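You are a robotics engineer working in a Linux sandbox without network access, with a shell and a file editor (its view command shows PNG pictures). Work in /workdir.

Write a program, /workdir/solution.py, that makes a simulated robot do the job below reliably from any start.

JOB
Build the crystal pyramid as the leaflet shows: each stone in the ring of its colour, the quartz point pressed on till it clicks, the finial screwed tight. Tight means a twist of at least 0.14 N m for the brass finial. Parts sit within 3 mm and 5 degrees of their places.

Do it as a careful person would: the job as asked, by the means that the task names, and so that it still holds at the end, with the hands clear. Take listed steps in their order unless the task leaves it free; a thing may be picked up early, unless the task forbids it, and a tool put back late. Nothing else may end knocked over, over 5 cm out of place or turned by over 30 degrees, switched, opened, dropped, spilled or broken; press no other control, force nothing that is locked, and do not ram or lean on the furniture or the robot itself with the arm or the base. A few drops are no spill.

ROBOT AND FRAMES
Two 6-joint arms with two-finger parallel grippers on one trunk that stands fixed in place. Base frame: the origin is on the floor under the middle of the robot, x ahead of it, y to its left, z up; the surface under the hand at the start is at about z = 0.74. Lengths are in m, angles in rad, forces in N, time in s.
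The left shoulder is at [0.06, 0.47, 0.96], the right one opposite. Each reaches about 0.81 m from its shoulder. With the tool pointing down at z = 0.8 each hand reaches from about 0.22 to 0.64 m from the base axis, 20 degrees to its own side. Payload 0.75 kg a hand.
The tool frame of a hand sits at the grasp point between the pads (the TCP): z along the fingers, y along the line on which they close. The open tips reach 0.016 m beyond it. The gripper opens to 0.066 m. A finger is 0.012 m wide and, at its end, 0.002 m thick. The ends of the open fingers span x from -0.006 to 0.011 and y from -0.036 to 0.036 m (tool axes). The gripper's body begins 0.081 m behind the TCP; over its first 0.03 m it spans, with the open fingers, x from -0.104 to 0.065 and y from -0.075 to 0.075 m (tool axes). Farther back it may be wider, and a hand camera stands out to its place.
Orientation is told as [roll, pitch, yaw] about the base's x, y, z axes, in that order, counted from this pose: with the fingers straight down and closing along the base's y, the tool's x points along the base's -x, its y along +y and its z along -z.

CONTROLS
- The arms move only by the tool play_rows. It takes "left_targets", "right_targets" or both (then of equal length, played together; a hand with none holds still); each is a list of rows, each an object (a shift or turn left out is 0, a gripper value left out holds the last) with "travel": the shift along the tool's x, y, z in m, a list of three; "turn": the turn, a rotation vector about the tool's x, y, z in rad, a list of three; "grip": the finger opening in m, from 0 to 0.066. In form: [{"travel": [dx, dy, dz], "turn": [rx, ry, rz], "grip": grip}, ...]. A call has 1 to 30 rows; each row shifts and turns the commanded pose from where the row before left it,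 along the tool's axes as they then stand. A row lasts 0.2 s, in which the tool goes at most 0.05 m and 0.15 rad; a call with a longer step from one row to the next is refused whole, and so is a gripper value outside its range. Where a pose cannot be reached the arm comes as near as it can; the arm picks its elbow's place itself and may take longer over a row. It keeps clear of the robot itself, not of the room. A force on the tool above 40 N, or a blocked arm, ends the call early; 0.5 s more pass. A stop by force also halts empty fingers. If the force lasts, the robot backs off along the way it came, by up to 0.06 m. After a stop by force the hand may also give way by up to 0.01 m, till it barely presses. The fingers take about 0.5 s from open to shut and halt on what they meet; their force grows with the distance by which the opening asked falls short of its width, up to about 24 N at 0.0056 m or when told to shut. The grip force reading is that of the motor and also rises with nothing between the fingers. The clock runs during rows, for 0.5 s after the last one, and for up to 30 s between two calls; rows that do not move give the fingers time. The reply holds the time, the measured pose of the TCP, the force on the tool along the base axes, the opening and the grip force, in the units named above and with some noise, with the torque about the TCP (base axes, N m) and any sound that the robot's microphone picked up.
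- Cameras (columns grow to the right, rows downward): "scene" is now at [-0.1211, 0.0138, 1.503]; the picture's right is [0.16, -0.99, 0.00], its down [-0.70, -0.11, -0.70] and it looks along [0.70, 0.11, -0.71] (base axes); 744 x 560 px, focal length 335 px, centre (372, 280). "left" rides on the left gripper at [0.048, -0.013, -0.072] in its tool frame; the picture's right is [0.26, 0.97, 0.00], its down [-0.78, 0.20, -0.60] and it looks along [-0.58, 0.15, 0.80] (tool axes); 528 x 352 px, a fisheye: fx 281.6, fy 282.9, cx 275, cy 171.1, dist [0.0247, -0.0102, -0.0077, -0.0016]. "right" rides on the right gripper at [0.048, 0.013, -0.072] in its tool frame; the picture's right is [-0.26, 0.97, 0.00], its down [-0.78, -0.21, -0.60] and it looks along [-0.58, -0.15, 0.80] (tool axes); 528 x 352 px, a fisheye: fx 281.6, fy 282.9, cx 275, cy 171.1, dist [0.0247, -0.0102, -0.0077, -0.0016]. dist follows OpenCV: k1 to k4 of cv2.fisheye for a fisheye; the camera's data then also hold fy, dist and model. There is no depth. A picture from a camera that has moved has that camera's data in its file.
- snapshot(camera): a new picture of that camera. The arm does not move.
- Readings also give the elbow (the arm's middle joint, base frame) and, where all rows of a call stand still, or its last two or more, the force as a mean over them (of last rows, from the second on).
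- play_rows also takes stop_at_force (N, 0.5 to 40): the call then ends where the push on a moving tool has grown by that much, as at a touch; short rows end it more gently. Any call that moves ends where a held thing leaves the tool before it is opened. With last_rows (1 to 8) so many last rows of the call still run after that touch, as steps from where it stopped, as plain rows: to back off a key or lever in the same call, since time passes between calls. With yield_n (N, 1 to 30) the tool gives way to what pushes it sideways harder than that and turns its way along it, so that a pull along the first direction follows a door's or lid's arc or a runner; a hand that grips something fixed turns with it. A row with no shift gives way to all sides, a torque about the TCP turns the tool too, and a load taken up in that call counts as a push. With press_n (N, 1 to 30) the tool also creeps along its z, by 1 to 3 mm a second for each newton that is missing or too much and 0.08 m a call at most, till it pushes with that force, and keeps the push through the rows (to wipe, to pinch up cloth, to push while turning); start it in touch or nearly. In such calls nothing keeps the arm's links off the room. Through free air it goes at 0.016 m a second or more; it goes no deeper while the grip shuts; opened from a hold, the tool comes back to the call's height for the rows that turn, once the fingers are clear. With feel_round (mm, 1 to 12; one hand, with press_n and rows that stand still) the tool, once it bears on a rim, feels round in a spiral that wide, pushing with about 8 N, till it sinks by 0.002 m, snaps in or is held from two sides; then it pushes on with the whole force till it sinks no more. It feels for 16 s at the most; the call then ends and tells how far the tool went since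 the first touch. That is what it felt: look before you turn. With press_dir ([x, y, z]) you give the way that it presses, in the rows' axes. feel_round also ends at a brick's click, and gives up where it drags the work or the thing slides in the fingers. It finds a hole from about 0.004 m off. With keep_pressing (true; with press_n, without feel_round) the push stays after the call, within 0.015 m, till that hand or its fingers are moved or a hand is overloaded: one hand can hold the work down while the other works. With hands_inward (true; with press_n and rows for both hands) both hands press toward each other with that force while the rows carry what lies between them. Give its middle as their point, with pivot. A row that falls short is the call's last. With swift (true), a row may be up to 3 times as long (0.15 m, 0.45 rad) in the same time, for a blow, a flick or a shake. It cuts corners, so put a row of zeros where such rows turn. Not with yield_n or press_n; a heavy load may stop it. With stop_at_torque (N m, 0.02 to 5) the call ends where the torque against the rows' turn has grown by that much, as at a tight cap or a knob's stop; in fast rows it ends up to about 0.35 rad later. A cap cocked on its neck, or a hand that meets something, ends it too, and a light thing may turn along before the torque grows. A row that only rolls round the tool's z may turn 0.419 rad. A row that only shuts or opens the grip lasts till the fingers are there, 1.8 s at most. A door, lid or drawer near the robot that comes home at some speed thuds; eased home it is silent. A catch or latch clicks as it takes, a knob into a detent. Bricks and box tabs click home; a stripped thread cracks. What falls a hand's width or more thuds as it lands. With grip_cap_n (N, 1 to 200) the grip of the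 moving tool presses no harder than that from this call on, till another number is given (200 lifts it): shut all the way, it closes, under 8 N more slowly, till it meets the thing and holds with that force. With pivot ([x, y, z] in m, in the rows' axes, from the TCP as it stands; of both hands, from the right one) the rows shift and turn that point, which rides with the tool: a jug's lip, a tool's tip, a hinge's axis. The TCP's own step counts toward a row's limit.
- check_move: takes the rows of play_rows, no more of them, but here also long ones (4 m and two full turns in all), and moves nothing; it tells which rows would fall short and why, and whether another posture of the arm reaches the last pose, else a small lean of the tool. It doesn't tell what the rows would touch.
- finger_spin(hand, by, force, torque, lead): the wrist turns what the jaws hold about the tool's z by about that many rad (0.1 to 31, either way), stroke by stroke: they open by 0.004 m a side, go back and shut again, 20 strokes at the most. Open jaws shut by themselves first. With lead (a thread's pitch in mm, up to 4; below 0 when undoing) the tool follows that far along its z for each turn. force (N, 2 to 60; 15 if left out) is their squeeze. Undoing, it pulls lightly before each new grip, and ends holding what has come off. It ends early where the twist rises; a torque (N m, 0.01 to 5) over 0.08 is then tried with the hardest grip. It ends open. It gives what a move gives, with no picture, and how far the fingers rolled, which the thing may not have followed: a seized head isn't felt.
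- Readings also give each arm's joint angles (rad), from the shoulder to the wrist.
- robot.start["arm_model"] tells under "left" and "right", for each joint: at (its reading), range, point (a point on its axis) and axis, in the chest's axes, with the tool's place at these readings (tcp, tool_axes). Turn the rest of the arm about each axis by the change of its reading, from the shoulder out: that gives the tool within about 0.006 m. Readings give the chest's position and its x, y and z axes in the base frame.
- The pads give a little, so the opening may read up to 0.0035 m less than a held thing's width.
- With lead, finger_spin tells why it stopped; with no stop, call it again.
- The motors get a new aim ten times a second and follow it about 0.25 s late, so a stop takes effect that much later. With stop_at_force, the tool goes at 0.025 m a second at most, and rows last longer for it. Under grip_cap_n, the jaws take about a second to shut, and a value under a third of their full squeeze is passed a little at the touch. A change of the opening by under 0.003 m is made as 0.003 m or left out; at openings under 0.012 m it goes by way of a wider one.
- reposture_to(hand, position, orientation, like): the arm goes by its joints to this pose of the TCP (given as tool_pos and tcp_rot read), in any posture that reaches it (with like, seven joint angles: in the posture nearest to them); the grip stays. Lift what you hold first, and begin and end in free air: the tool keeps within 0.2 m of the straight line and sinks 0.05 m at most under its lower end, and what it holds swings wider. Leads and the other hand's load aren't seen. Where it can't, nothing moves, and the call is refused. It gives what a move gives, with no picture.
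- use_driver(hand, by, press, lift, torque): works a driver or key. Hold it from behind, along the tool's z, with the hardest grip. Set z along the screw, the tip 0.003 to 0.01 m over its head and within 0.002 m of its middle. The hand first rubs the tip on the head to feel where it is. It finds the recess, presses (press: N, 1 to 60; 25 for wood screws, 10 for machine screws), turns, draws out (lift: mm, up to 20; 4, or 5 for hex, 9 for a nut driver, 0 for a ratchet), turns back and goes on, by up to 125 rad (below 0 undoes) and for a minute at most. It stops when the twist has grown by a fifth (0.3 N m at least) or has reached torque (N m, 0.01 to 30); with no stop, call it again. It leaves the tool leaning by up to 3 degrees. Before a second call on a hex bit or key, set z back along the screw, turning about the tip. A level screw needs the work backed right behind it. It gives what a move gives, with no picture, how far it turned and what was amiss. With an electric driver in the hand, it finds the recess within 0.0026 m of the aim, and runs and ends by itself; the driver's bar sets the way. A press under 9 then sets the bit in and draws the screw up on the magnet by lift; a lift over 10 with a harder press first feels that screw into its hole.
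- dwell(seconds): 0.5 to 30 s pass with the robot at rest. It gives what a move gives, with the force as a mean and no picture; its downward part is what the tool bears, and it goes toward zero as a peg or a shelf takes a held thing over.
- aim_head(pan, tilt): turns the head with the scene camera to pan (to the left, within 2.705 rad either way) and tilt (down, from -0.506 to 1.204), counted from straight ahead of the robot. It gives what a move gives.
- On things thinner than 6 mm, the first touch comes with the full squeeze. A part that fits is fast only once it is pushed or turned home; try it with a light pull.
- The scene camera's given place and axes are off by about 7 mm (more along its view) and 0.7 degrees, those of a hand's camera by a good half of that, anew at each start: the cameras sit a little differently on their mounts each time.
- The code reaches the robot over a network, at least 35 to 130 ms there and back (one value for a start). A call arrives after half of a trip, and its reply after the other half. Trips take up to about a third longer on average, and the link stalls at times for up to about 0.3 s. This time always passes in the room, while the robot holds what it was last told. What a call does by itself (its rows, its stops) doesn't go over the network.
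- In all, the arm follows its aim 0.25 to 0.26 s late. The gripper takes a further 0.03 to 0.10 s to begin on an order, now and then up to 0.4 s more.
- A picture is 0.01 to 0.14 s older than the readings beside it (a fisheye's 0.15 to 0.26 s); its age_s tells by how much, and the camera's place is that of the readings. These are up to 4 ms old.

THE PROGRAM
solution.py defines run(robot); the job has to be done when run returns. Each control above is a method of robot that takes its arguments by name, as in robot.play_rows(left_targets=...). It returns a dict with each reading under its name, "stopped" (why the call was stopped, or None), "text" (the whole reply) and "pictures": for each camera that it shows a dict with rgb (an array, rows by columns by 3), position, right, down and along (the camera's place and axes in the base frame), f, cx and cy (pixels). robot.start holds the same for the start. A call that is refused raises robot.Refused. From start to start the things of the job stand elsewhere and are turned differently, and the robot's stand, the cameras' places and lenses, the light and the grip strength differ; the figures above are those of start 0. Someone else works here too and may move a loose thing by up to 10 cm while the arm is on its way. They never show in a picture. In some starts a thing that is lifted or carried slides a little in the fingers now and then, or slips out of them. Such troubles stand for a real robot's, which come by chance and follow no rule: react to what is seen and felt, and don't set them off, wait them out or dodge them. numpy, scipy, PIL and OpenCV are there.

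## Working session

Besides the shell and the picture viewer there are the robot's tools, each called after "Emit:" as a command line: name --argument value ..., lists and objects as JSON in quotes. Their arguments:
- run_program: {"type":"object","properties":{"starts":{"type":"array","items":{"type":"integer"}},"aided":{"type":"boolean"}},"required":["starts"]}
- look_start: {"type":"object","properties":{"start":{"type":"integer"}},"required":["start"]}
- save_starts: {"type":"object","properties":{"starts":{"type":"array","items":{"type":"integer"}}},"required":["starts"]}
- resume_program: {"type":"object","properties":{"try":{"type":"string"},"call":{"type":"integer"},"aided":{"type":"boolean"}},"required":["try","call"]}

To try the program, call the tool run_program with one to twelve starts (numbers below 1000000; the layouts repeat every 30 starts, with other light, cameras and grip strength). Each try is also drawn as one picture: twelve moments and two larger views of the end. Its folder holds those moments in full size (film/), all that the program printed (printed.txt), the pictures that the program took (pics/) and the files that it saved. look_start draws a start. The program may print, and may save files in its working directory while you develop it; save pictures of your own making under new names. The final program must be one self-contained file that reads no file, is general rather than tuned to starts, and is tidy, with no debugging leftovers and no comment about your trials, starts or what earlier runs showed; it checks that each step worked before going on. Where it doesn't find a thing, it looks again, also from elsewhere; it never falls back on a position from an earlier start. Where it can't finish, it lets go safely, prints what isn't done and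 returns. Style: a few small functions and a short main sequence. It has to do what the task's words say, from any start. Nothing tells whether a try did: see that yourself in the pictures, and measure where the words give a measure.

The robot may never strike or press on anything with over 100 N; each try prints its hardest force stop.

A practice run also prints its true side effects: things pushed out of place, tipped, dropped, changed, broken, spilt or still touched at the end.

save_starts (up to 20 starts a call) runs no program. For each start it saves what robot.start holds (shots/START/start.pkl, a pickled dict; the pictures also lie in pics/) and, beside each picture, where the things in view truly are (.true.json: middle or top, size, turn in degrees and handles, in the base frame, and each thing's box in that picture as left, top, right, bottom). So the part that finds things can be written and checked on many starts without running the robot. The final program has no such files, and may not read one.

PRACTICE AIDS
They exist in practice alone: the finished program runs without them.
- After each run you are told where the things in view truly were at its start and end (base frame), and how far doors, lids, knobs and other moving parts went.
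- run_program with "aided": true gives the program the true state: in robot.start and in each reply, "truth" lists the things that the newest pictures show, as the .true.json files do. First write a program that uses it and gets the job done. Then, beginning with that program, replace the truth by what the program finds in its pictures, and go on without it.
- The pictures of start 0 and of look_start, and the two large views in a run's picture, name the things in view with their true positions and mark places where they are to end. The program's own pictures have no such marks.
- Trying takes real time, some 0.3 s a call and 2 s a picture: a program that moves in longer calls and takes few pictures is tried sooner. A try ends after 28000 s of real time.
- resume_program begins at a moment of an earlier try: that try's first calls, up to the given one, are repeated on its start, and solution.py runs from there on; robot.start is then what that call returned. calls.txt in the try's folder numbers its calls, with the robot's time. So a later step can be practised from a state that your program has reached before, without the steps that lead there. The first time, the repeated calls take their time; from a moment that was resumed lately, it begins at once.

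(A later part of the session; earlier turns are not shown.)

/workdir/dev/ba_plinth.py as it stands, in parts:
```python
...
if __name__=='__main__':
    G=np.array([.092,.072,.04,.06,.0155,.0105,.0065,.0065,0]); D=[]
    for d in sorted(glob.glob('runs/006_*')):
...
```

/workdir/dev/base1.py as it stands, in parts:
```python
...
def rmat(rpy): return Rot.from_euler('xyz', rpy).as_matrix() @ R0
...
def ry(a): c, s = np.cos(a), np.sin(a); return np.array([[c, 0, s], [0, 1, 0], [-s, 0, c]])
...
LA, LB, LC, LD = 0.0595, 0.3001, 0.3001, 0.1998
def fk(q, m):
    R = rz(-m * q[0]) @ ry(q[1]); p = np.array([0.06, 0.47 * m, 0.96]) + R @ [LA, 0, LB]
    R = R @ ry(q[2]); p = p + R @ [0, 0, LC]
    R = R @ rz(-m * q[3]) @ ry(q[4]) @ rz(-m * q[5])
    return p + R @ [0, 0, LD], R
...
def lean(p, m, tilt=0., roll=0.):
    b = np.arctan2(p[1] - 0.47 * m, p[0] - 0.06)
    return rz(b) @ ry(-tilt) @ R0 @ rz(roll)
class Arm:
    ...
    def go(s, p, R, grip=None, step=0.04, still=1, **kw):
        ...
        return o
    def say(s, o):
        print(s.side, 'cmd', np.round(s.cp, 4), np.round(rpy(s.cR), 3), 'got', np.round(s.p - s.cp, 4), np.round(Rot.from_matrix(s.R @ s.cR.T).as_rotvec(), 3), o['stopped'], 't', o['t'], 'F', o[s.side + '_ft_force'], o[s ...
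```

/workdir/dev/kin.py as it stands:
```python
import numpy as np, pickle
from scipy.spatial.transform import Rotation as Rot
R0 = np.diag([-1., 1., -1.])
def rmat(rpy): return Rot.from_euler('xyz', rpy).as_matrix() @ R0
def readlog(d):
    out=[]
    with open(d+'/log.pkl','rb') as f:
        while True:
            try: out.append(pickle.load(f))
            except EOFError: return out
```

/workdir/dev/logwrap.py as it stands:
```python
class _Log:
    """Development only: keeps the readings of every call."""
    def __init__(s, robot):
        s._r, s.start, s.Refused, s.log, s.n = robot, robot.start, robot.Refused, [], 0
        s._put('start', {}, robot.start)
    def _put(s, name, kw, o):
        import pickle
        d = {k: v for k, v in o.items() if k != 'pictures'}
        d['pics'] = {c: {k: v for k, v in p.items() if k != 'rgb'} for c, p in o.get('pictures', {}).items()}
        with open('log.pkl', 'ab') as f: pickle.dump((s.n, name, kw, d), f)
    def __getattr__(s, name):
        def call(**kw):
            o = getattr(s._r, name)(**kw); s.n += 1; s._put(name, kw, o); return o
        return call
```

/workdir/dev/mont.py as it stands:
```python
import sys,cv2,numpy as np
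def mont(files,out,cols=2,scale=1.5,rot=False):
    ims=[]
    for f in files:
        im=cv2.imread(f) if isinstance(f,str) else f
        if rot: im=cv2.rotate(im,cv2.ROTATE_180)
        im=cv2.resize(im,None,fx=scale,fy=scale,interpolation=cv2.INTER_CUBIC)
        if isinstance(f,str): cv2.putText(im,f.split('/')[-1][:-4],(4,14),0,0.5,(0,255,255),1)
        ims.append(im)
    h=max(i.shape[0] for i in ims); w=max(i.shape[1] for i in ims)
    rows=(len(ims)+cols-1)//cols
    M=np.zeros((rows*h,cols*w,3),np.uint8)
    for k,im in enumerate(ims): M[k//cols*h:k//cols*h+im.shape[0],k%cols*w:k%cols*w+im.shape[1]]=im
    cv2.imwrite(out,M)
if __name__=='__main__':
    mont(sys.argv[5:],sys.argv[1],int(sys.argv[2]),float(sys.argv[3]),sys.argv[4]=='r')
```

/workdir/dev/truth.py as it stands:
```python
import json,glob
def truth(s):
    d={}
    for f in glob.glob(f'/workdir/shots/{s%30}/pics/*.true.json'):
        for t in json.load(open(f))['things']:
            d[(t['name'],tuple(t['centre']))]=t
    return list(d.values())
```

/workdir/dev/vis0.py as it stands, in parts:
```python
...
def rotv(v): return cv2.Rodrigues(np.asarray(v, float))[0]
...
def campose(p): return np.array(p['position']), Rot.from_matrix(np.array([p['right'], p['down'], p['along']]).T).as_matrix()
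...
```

```bash
cd /workdir; sed -i 's/G=np.array(\[.092,.072,.04,.06,.0155,.0105,.0065,.0065,0\])/G=np.array([.0919,.072,.04,.06,.01554,.01065,.00614,.00614,0.0002])/' dev/ba_plinth.py; python3 dev/ba_plinth.py | head -2; cat > /tmp/b.py <<'E'
import sys; sys.path.insert(0,'/workdir/dev')
from base1 import *
from vis0 import campose, rotv
from scipy.optimize import least_squares
np.set_printoptions(precision=2,suppress=True,linewidth=200)
D=pickle.load(open('dev/ba.pkl','rb'))
rv=lambda R:cv2.Rodrigues(R)[0].ravel()
def grav(q,m):
    def U(q):
        p,R=fk(q,m); w=p-LD*R[:,2]; e=0.96+(ry(q[1])@[LA,0,LB])[2]
        return 9.81*(0.8*(0.96+e)/2+1.0*(e+w[2])/2+0.8*(w[2]+0.09*R[2,2]-0.01*R[2,0]))
    return np.array([-(U(q+1e-5*e)-U(q))/1e-5 for e in np.eye(6)])
for run in sorted({e['run'] for e in D}):
  for side in ['left','right']:
    E=[e for e in D if e['run']==run and e['side']==side]; m=1 if side=='left' else -1
    A=[];b=[]
    for e in E:
        t,R=campose(e['p']); p=np.array(e['o'][side+'_tool_pos']); Rr=rmat(e['o'][side+'_tcp_rot'])
        A.append(np.c_[Rr,np.eye(3)]); b.append(t-p)
        q=np.delete(e['o'][side+'_joint angles'],2)
        e['q']=least_squares(lambda x:np.r_[(fk(x,m)[0]-p)/1e-4,rv(fk(x,m)[1].T@Rr)/5e-4,(x-q)/5e-4],q).x; e['g']=grav(e['q'],m)
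        e['F']=np.array(e['o'][side+'_ft_force']); e['M']=np.array(e['o'][side+'_torque'])
        J=np.array([np.r_[fk(q+1e-6*k,m)[0]-fk(q,m)[0],rv(fk(q+1e-6*k,m)[1]@fk(q,m)[1].T)]/1e-6 for k in np.eye(6)]); e['tau']=J@np.r_[e['F'],e['M']]
    A=np.concatenate(A);b=np.concatenate(b); x=np.linalg.lstsq(A,b,rcond=None)[0]
    print(run,side,'reported cam: tool off',x[:3]*1e3,'base off',x[3:]*1e3,'res',np.std(A@x-b)*1e3)
    Rm0=Rot.from_matrix(np.array([[.26*m,.97,0],[-.78,.205*m,-.6],[-.58,.15*m,.8]]).T).as_matrix()
    for name,sg in [('offsets',[30]*6+[4]*3+[7]*3+[.5,.5,.2,1e-3,1e-3,5]+[1e-3]*12),('+base',[30]*6+[4]*3+[7]*3+[5,5,5,10,10,10]+[1e-3]*12),('+grav',[30]*6+[4]*3+[7]*3+[.5,.5,.2,1e-3,1e-3,5]+[1e-3,5,10,50,50,1e-3]+[1e-3]*6),('+tau',[30]*6+[4]*3+[7]*3+[.5,.5,.2,1e-3,1e-3,5]+[1e-3,5,10,50,50,1e-3]+[5,5,5,50,50,50])]:
        sg=np.array(sg)*1e-3
        def res(x):
            o=[]
            for e in E:
                p,R=fk(e['q']+x[:6]+x[18:24]*e['g']+x[24:30]*e['tau'],m); t=p+R@(np.array([.048,-.013*m,-.072])+x[6:9]); Rc=R@Rm0@rotv(x[9:12])
                Rp=rotv(x[15:18])@e['Rp']; tt=Rp@e['t']+e['c']+x[12:15]; Rt=Rp@e['R']
                # error at a point 0.17 m along the tool and in angle
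                X=Rt.T@(e['c']-tt)
                o.append(np.r_[t+Rc@X-e['c'],rv(Rc@Rt.T)])
            return np.array(o)
        r=least_squares(lambda x:np.r_[(res(x*sg)/[3e-4,3e-4,3e-4,2e-3,2e-3,2e-3]).ravel(),x],np.zeros(30)); x=r.x*sg
        print('  ',name,'rms',res(x).std(0)*1e3, *(['\n      dq',x[:6]*1e3,'mount',x[6:12]*1e3,'g',x[18:24]*1e3,'tau',x[24:]*1e3] if name in('+tau',) else []))
E
python3 /tmp/b.py
```

```text
[91.88 72.   40.01 60.   15.55 10.69  6.1   6.12  0.25] [0.88 0.92 0.92 0.96] 0.1885387794806524
[91.86 72.   40.01 60.01 15.55 10.71  6.08  6.12  0.27] [0.88 0.91 0.92 0.96] 0.1849648129254149
runs/006_start22 left reported cam: tool off [ 48.35 -12.77 -72.44] base off [ 0.79 -1.39  0.45] res 0.14425713128946802
   offsets rms [0.5  0.27 0.21 1.07 1.73 1.36]
   +base rms [0.46 0.23 0.2  0.94 1.56 1.36]
   +grav rms [0.5  0.26 0.21 1.02 1.76 1.34]
   +tau rms [0.46 0.23 0.2  1.16 1.78 1.34] 
      dq [-11.73  -4.81  -0.07  25.85  15.54  21.25] mount [ 5.39 -3.02 -4.55  2.39  3.7   1.6 ] g [ 0.    0.03 -0.18 -3.13  2.04 -0.  ] tau [ 0.27 -0.24  0.05  0.17  0.61  0.  ]
runs/006_start22 right reported cam: tool off [ 48.51  12.92 -72.43] base off [ 0.05 -0.28  0.74] res 0.19038232128390922
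   offsets rms [0.34 0.45 0.5  1.46 2.27 1.84]
   +base rms [0.23 0.34 0.36 1.6  1.32 1.77]
   +grav rms [0.36 0.48 0.44 1.54 2.29 1.82]
   +tau rms [0.34 0.45 0.38 1.63 2.4  1.66] 
      dq [-22.45 -17.9    7.84  87.05 -12.76 -40.92] mount [ 3.22  0.35  0.65 -3.54  2.51 -0.83] g [-0.    0.5  -0.74  0.31 -6.13  0.  ] tau [ 2.   -0.93  0.46 -9.06  0.14  0.  ]
runs/006_start25 left reported cam: tool off [ 48.34 -12.87 -72.36] base off [ 0.64 -1.06  0.44] res 0.19054047711198782
   offsets rms [0.34 0.3  0.31 1.16 1.56 2.24]
   +base rms [0.29 0.23 0.27 1.11 1.43 2.17]
   +grav rms [0.34 0.31 0.26 1.18 1.42 2.33]
   +tau rms [0.28 0.27 0.23 1.23 1.35 2.2 ] 
      dq [-15.63 -21.63  14.97  50.18  -7.02 -41.8 ] mount [-0.86 -2.95  3.67 -4.12  0.27  3.53] g [-0.    1.05 -1.95  4.68 10.03  0.  ] tau [-1.02 -0.12  0.3   4.66  0.32  0.  ]
runs/006_start25 right reported cam: tool off [ 48.33  12.77 -72.96] base off [ 0.07 -0.05 -0.09] res 0.16435054261484275
   offsets rms [0.31 0.39 0.33 1.05 1.69 1.81]
   +base rms [0.25 0.34 0.29 1.21 1.64 1.72]
   +grav rms [0.28 0.36 0.26 0.84 1.56 1.68]
   +tau rms [0.25 0.28 0.22 0.72 1.59 1.61] 
      dq [-25.16   3.12   5.29  49.45  23.69  29.87] mount [ 1.41 -3.22 -0.41  1.39  0.35  2.91] g [ -0.    -0.83  -0.28 -24.19  11.38   0.  ] tau [-0.3  -0.15  0.46  1.21  0.27  0.  ]
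runs/006_start7 left reported cam: tool off [ 48.35 -12.85 -72.55] base off [1.13 0.47 0.23] res 0.15312704563861954
   offsets rms [0.22 0.25 0.32 1.31 1.19 1.35]
   +base rms [0.24 0.21 0.27 1.19 1.01 1.35]
   +grav rms [0.22 0.24 0.25 1.37 1.33 1.27]
   +tau rms [0.2  0.22 0.25 1.46 1.25 1.28] 
      dq [ -3.   -24.12  16.88  17.58 -19.57  19.25] mount [ 6.27 -1.08 -3.43 -2.5   1.89 -0.06] g [ -0.     1.18  -0.72 -21.45   7.25   0.  ] tau [-0.61 -0.11 -0.14  3.16  0.68  0.  ]
runs/006_start7 right reported cam: tool off [ 48.26  12.83 -72.79] base off [ 0.24 -0.    0.02] res 0.15644130361551656
   offsets rms [0.42 0.52 0.41 2.47 0.9  1.43]
   +base rms [0.29 0.43 0.24 1.33 0.74 1.23]
   +grav rms [0.39 0.51 0.29 2.36 0.85 1.6 ]
   +tau rms [0.34 0.32 0.19 2.3  0.78 1.68] 
      dq [ -7.16 -21.76  27.46  29.23 -27.89  33.27] mount [  6.78   1.97   3.37 -10.14  -0.18   2.13] g [-0.    1.64 -4.06 25.19 20.4   0.  ] tau [ 0.46  0.44 -0.09 -2.83  1.44  0.  ]
```

```bash
cd /workdir
sed -i 's/    def say(s, o):/    def say(s, o):\n        with open("moves.txt", "a") as f: s.say2(o, f)\n    def say2(s, o, f):/; s/o\[s.side + ._width.\])/o[s.side + "_width"], file=f)/' dev/base1.py
cat dev/base1.py dev/logwrap.py > solution.py; cat >> solution.py <<'E'
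def run(robot):
    robot = _Log(robot)
    L, Rr = Arm(robot, 'left'), Arm(robot, 'right')
    pl = [t for t in robot.start['truth'] if 'plinth' in t['name']][0]
    c = np.array(pl['centre'])
    home = lambda A: A.go([0.28, 0.42 * A.m, 1.05], lean([0.28, 0.42 * A.m], A.m))
    home(L); home(Rr)
    for A in (L, Rr):
        A.go([0.45, 0.3 * A.m, 1.15], rmat([0, -0.7, 0]))
        for g in (0.066, 0.05, 0.035, 0.022, 0.012, 0.0):
            A.go(A.cp, A.cR, grip=g, still=4); robot.snapshot(camera=A.side)
        A.go(A.cp, A.cR, grip=0.066, still=3)
        home(A)
    if abs(c[0] - 0.391) < 0.002:
        def views(A, x, y, z):
            for tilt, roll, h in ((0, 0, 0.05), (0.5, 0, 0.03), (0.5, 0.9, 0.04), (-0.3, -0.8, 0.05)):
                p = np.array([x, y, z + h]); R = lean(p, A.m, 0, roll) @ ry(tilt)
                if R[2, 0] > 0 and tilt > 0 or R[2, 0] < 0 and tilt < 0: R = lean(p, A.m, 0, roll) @ ry(-tilt)
                if A.go(p, R): robot.snapshot(camera=A.side)
            A.go(A.cp + [0, 0, 0.08], A.cR)
        views(Rr, 0.315, -0.305, 0.82); views(Rr, 0.225, -0.085, 0.785); views(Rr, 0.49, -0.32, 0.78); views(Rr, 0.42, -0.25, 0.78)
        views(Rr, 0.555, -0.019, 0.79); home(Rr)
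        views(L, 0.346, 0.176, 0.77); views(L, 0.336, 0.24, 0.78); views(L, 0.54, 0.035, 0.80); views(L, 0.532, 0.205, 0.83); views(L, 0.532, 0.325, 0.86); home(L)
        p = np.array([0.36, -0.195, 0.86]); R = lean(p, -1)
        Rr.go(p, R, grip=0); Rr.go([0.36, -0.195, 0.768], R, step=0.02)
        for k in range(6):
            Rr.go(Rr.cp + [0, 0.025, 0], R, step=0.008, still=2)
        robot.snapshot(camera='right')
        Rr.go(Rr.cp + [0, -0.03, 0], R); Rr.go(Rr.cp + [0, 0, 0.1], R); home(Rr)
E
```

```text
(no output)
```

Emit:
run_program --starts '[21,3]' --aided true

```text
start 21: the program ran to its end; ended at 158 s after 124 calls; force stops 0; side effects: none; picture: runs/007_start21/film.png
truly, at the start (base frame, m): walnut plinth middle [0.391, -0.065, 0.753], turned 12.0 degrees; tall copper post middle [0.532, 0.365, 0.803], turned -90.0 degrees; tall copper post middle [0.532, 0.325, 0.803], turned -90.0 degrees; tall copper post middle [0.532, 0.285, 0.803], turned -90.0 degrees; tall copper post middle [0.532, 0.245, 0.803], turned -90.0 degrees; short copper post middle [0.488, 0.345, 0.778], turned -90.0 degrees; short copper post middle [0.488, 0.305, 0.778], turned -90.0 degrees; short copper post middle [0.488, 0.265, 0.778], turned -90.0 degrees; short copper post middle [0.488, 0.225, 0.778], turned -90.0 degrees; brass spindle middle [0.532, 0.205, 0.776], turned -90.0 degrees; black spiral disc middle [0.346, 0.176, 0.745], turned 99.0 degrees; copper coil middle [0.555, -0.019, 0.752], turned -106.0 degrees; purple stone middle [0.583, 0.296, 0.755], turned 82.0 degrees; green stone middle [0.336, 0.24, 0.755], turned 159.0 degrees; blue stone middle [0.579, 0.111, 0.755], turned 167.0 degrees; pink stone middle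 [0.608, 0.248, 0.755], turned -98.0 degrees
truly, at the end (base frame, m): walnut plinth middle [0.415, 0.047, 0.753], turned 1.0 degrees; tall copper post middle [0.532, 0.365, 0.803], turned -90.0 degrees; tall copper post middle [0.532, 0.325, 0.803], turned -90.0 degrees; tall copper post middle [0.538, 0.282, 0.803], turned -89.0 degrees; tall copper post middle [0.532, 0.245, 0.803], turned -90.0 degrees; short copper post middle [0.488, 0.345, 0.778], turned -90.0 degrees; short copper post middle [0.488, 0.305, 0.778], turned -90.0 degrees; short copper post middle [0.488, 0.265, 0.778], turned -90.0 degrees; short copper post middle [0.488, 0.225, 0.778], turned -90.0 degrees; brass spindle middle [0.532, 0.205, 0.776], turned -90.0 degrees; black spiral disc middle [0.346, 0.176, 0.745], turned 99.0 degrees; copper coil middle [0.555, -0.019, 0.752], turned -106.0 degrees; purple stone middle [0.583, 0.296, 0.755], turned 82.0 degrees; green stone middle [0.336, 0.24, 0.755], turned 159.0 degrees; blue stone middle [0.579, 0.111, 0.755], turned 167.0 degrees; pink stone middle [0.608, 0.248, 0.755], turned -98.0 degrees
unreachable [ 0.555 -0.019  0.84 ]
unreachable [ 0.555 -0.019  0.83 ]
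unreachable [ 0.555 -0.019  0.84 ]
unreachable [0.54  0.035 0.85 ]
unreachable [0.54  0.035 0.85 ]
unreachable [0.54  0.035 0.92 ]
unreachable [0.532 0.205 0.96 ]

start 3: the program ran to its end; ended at 37 s after 32 calls; force stops 0; side effects: none; picture: runs/007_start3/film.png
truly, at the start (base frame, m): walnut plinth middle [0.516, -0.015, 0.753], turned -95.0 degrees; tall copper post middle [0.582, 0.315, 0.803], turned -90.0 degrees; tall copper post middle [0.582, 0.275, 0.803], turned -90.0 degrees; tall copper post middle [0.582, 0.235, 0.803], turned -90.0 degrees; tall copper post middle [0.582, 0.195, 0.803], turned -90.0 degrees; short copper post middle [0.538, 0.295, 0.778], turned -90.0 degrees; short copper post middle [0.538, 0.255, 0.778], turned -90.0 degrees; short copper post middle [0.538, 0.215, 0.778], turned -90.0 degrees; short copper post middle [0.538, 0.175, 0.778], turned -90.0 degrees; brass spindle middle [0.582, 0.155, 0.776], turned -90.0 degrees; black spiral disc middle [0.355, 0.018, 0.745], turned 152.0 degrees; copper coil middle [0.424, -0.264, 0.752], turned 3.0 degrees; purple stone middle [0.433, 0.125, 0.755], turned 1.0 degrees; green stone middle [0.429, 0.362, 0.755], turned -67.0 degrees; blue stone middle [0.283, 0.163, 0.755], turned 75.0 degrees; pink stone middle [0.341, -0.122, 0.755], turned -131.0 degrees
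truly, at the end (base frame, m): walnut plinth middle [0.516, -0.015, 0.753], turned -95.0 degrees; tall copper post middle [0.582, 0.315, 0.803], turned -90.0 degrees; tall copper post middle [0.582, 0.275, 0.803], turned -90.0 degrees; tall copper post middle [0.582, 0.235, 0.803], turned -90.0 degrees; tall copper post middle [0.582, 0.195, 0.803], turned -90.0 degrees; short copper post middle [0.538, 0.295, 0.778], turned -90.0 degrees; short copper post middle [0.538, 0.255, 0.778], turned -90.0 degrees; short copper post middle [0.538, 0.215, 0.778], turned -90.0 degrees; short copper post middle [0.538, 0.175, 0.778], turned -90.0 degrees; brass spindle middle [0.582, 0.155, 0.776], turned -90.0 degrees; black spiral disc middle [0.355, 0.018, 0.745], turned 152.0 degrees; copper coil middle [0.424, -0.264, 0.752], turned 3.0 degrees; purple stone middle [0.433, 0.125, 0.755], turned 1.0 degrees; green stone middle [0.429, 0.362, 0.755], turned -67.0 degrees; blue stone middle [0.283, 0.163, 0.755], turned 75.0 degrees; pink stone middle [0.341, -0.122, 0.755], turned -131.0 degrees
```

```bash
cd /workdir; P=runs/007_start21/pics; ls $P/*.png | xargs -n1 basename | tr '\n' ' '; tail -n 26 runs/007_start21/moves.txt | cut -c1-160; python3 dev/mont.py /tmp/a.png 4 0.9 r $(ls $P/*_right.png | tail -n +8 | head -16);  python3 dev/mont.py /tmp/b.png 4 0.9 r $(ls $P/*_left.png | tail -n +8 | head -20)
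python3 - <<'E'
import sys; sys.path.insert(0,'dev')
from kin import *
seen={}
for n,name,kw,o in readlog('runs/007_start21'):
    for t in o.get('truth',[]):
        if 'post' in t['name'] and abs(t['centre'][1]-0.285)>0.01: continue
        k=(t['name'],tuple(t['centre']))
        if k not in seen: seen[k]=1; print(n,t)
E
```

```text
000_left.png 000_right.png 000_scene.png 006_left.png 008_left.png 010_left.png 013_left.png 015_left.png 017_left.png 024_right.png 026_right.png 028_right.png 031_right.png 033_right.png 035_right.png 040_right.png 043_right.png 045_right.png 048_right.png 051_right.png 053_right.png 056_right.png 058_right.png 062_right.png 064_right.png 066_right.png 069_right.png 072_right.png 074_right.png 077_right.png 079_right.png 083_right.png 088_left.png 090_left.png 092_left.png 095_left.png 098_left.png 100_left.png 103_left.png 105_left.png 109_left.png 111_left.png 114_left.png 116_left.png 118_left.png 121_left.png 123_left.png 125_left.png 127_left.png 130_left.png 143_right.png left cmd [0.336 0.24  0.82 ] [ 0.    -0.5   -1.595] got [ 0.0004 -0.0007 -0.0118] [0.008 0.003 0.893] None t 104.0 F [2.2, -1.9, -2.3] 0.066
left cmd [0.336 0.24  0.83 ] [0.    0.3   0.105] got [-0.0018 -0.0016 -0.0077] [-0.008 -0.005  0.879] None t 107.8 F [-3.0, 1.9, 0.1] 0.066
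left cmd [0.336 0.24  0.91 ] [0.    0.3   0.105] got [-0.0038 -0.0007 -0.0156] [0.006 0.011 0.883] None t 109.0 F [-0.1, -0.3, -3.6] 0.066
left cmd [0.54  0.035 0.83 ] [ 0.    -0.5   -0.736] got [ 0.079   0.2318 -0.0092] [-0.001  0.018  0.89 ] None t 111.6 F [-3.6, 1.5, 1.7] 0.066
left cmd [0.54  0.035 0.84 ] [ 0.    -0.5   -1.636] got [ 0.0025  0.0011 -0.0026] [ 0.009 -0.017 -0.002] None t 115.2 F [-6.7, 4.3, -0.2] 0.066
left cmd [0.532 0.205 0.88 ] [ 0.     0.    -0.512] got [ 0.0022 -0.0002 -0.0148] [ 0.013  0.004 -0.008] None t 118.0 F [3.7, -1.2, -0.9] 0.066
left cmd [0.532 0.205 0.86 ] [ 0.    -0.5   -0.512] got [ 0.0016 -0.0008 -0.0132] [ 0.017  0.011 -0.011] None t 119.5 F [4.7, -2.7, -2.0] 0.066
left cmd [0.532 0.205 0.87 ] [ 0.    -0.5   -1.412] got [ 0.0012 -0.0004 -0.0015] [ 0.003 -0.012 -0.008] None t 121.7 F [-3.9, 1.1, 0.5] 0.066
left cmd [0.532 0.205 0.88 ] [-0.     0.3    0.288] got [ 0.0024 -0.0021 -0.0011] [ 0.006 -0.015 -0.01 ] None t 125.5 F [-8.1, 3.1, -0.2] 0.066
left cmd [0.532 0.325 0.91 ] [ 0.     0.    -0.298] got [ 0.0033  0.0004 -0.0119] [ 0.005  0.015 -0.001] None t 127.5 F [6.6, -1.4, -0.4] 0.066
left cmd [0.532 0.325 0.89 ] [ 0.    -0.5   -0.298] got [ 0.0036  0.0009 -0.0089] [ 0.008  0.011 -0.002] None t 129.1 F [5.0, -1.5, -0.8] 0.066
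left cmd [0.532 0.325 0.9  ] [ 0.    -0.5   -1.198] got [ 0.0014 -0.0015 -0.0013] [ 0.    -0.011 -0.004] None t 131.3 F [-3.5, 0.2, 0.6] 0.066
left cmd [0.532 0.325 0.91 ] [-0.     0.3    0.502] got [ 0.0033 -0.0012 -0.0005] [ 0.001 -0.008 -0.012] None t 135.1 F [-5.6, 1.3, -0.6] 0.066
left cmd [0.532 0.325 0.99 ] [-0.     0.3    0.502] got [ 0.0019 -0.0011 -0.014 ] [ 0.006  0.011 -0.009] None t 136.3 F [-1.2, -0.4, -2.4] 0.066
left cmd [0.28 0.42 1.05] [ 0.     0.    -0.223] got [ 0.0026 -0.0017 -0.0047] [-0.003 -0.012 -0.004] None t 138.4 F [2.1, -0.5, 1.1] 0.066
right cmd [ 0.36  -0.195  0.86 ] [0.    0.    0.742] got [-0.0023 -0.0048  0.0007] [-0.009  0.015  0.002] None t 140.8 F [-1.8, -1.5, 1.0] 0.0
right cmd [ 0.36  -0.195  0.768] [0.    0.    0.742] got [ 0.     -0.0017  0.0033] [-0.     0.005  0.   ] None t 142.5 F [0.1, 0.2, 1.5] 0.0
right cmd [ 0.36  -0.17   0.768] [0.    0.    0.742] got [-0.0024 -0.0092  0.0006] [-0.013  0.018  0.001] None t 144.3 F [-6.8, -8.4, 8.3] 0.0
right cmd [ 0.36  -0.145  0.768] [0.    0.    0.742] got [ 0.0031 -0.0116  0.0007] [-0.012  0.013 -0.012] None t 146.0 F [-4.4, -9.2, 6.7] 0.0
right cmd [ 0.36  -0.12   0.768] [0.    0.    0.742] got [ 0.0036 -0.0122  0.0006] [-0.014  0.011 -0.01 ] None t 147.8 F [-3.6, -9.8, 7.0] 0.0
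right cmd [ 0.36  -0.095  0.768] [0.    0.    0.742] got [ 0.0048 -0.013   0.0006] [-0.015  0.009 -0.014] None t 149.5 F [-3.7, -10.2, 7.6] 0.0
right cmd [ 0.36  -0.07   0.768] [0.    0.    0.742] got [ 0.0065 -0.0138  0.0009] [-0.018  0.007 -0.016] None t 151.2 F [-4.0, -12.5, 7.8] 0.0
right cmd [ 0.36  -0.045  0.768] [0.    0.    0.742] got [ 0.0067 -0.0135  0.0009] [-0.019  0.007 -0.014] None t 153.0 F [-4.8, -12.7, 8.2] 0.0
right cmd [ 0.36  -0.075  0.768] [0.    0.    0.742] got [-0.0071 -0.0051 -0.0129] [-0.029  0.021  0.003] None t 154.0 F [3.8, 4.2, -2.8] 0.0
right cmd [ 0.36  -0.075  0.868] [0.    0.    0.742] got [-0.0066 -0.0049 -0.0151] [-0.031  0.023  0.005] None t 155.3 F [0.5, 0.3, -3.1] 0.0
right cmd [ 0.28 -0.42  1.05] [0.    0.    0.223] got [-0.0013  0.0003 -0.0042] [-0.004  0.017  0.009] None t 158.1 F [1.2, 0.8, -0.6] 0.0
0 {'name': 'walnut plinth', 'centre': [0.391, -0.065, 0.753], 'size': [0.184, 0.184, 0.026], 'yaw': 12.0, 'tilt': 0, 'foot_top_z': [0.74, 0.766]}
0 {'name': 'tall copper post', 'centre': [0.532, 0.285, 0.803], 'size': [0.012, 0.012, 0.113], 'yaw': -90.0, 'tilt': 0, 'foot_top_z': [0.746, 0.859]}
0 {'name': 'brass spindle', 'centre': [0.532, 0.205, 0.776], 'size': [0.012, 0.012, 0.061], 'yaw': -90.0, 'tilt': 0, 'foot_top_z': [0.746, 0.807]}
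0 {'name': 'black spiral disc', 'centre': [0.346, 0.176, 0.745], 'size': [0.05, 0.048, 0.01], 'yaw': 99.0, 'tilt': 0, 'foot_top_z': [0.74, 0.75]}
0 {'name': 'copper coil', 'centre': [0.555, -0.019, 0.752], 'size': [0.019, 0.018, 0.024], 'yaw': -106.0, 'tilt': 0, 'foot_top_z': [0.74, 0.764]}
0 {'name': 'purple stone', 'centre': [0.583, 0.296, 0.755], 'size': [0.02, 0.02, 0.031], 'yaw': 82.0, 'tilt': 0, 'foot_top_z': [0.74, 0.771]}
0 {'name': 'green stone', 'centre': [0.336, 0.24, 0.755], 'size': [0.02, 0.02, 0.031], 'yaw': 159.0, 'tilt': 0, 'foot_top_z': [0.74, 0.771]}
0 {'name': 'blue stone', 'centre': [0.579, 0.111, 0.755], 'size': [0.02, 0.02, 0.031], 'yaw': 167.0, 'tilt': 0, 'foot_top_z': [0.74, 0.771]}
0 {'name': 'pink stone', 'centre': [0.608, 0.248, 0.755], 'size': [0.02, 0.02, 0.031], 'yaw': -98.0, 'tilt': 0, 'foot_top_z': [0.74, 0.771]}
91 {'name': 'tall copper post', 'centre': [0.538, 0.282, 0.803], 'size': [0.012, 0.012, 0.113], 'yaw': -89.0, 'tilt': 7, 'foot_top_z': [0.746, 0.86]}
116 {'name': 'walnut plinth', 'centre': [0.396, -0.043, 0.753], 'size': [0.184, 0.184, 0.026], 'yaw': 12.0, 'tilt': 0, 'foot_top_z': [0.74, 0.766]}
117 {'name': 'walnut plinth', 'centre': [0.4, -0.019, 0.753], 'size': [0.184, 0.184, 0.026], 'yaw': 9.0, 'tilt': 0, 'foot_top_z': [0.74, 0.766]}
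118 {'name': 'walnut plinth', 'centre': [0.405, 0.003, 0.753], 'size': [0.184, 0.184, 0.026], 'yaw': 7.0, 'tilt': 0, 'foot_top_z': [0.74, 0.766]}
119 {'name': 'walnut plinth', 'centre': [0.41, 0.025, 0.753], 'size': [0.184, 0.184, 0.026], 'yaw': 4.0, 'tilt': 0, 'foot_top_z': [0.74, 0.766]}
120 {'name': 'walnut plinth', 'centre': [0.415, 0.047, 0.753], 'size': [0.184, 0.184, 0.026], 'yaw': 1.0, 'tilt': 0, 'foot_top_z': [0.74, 0.766]}
```

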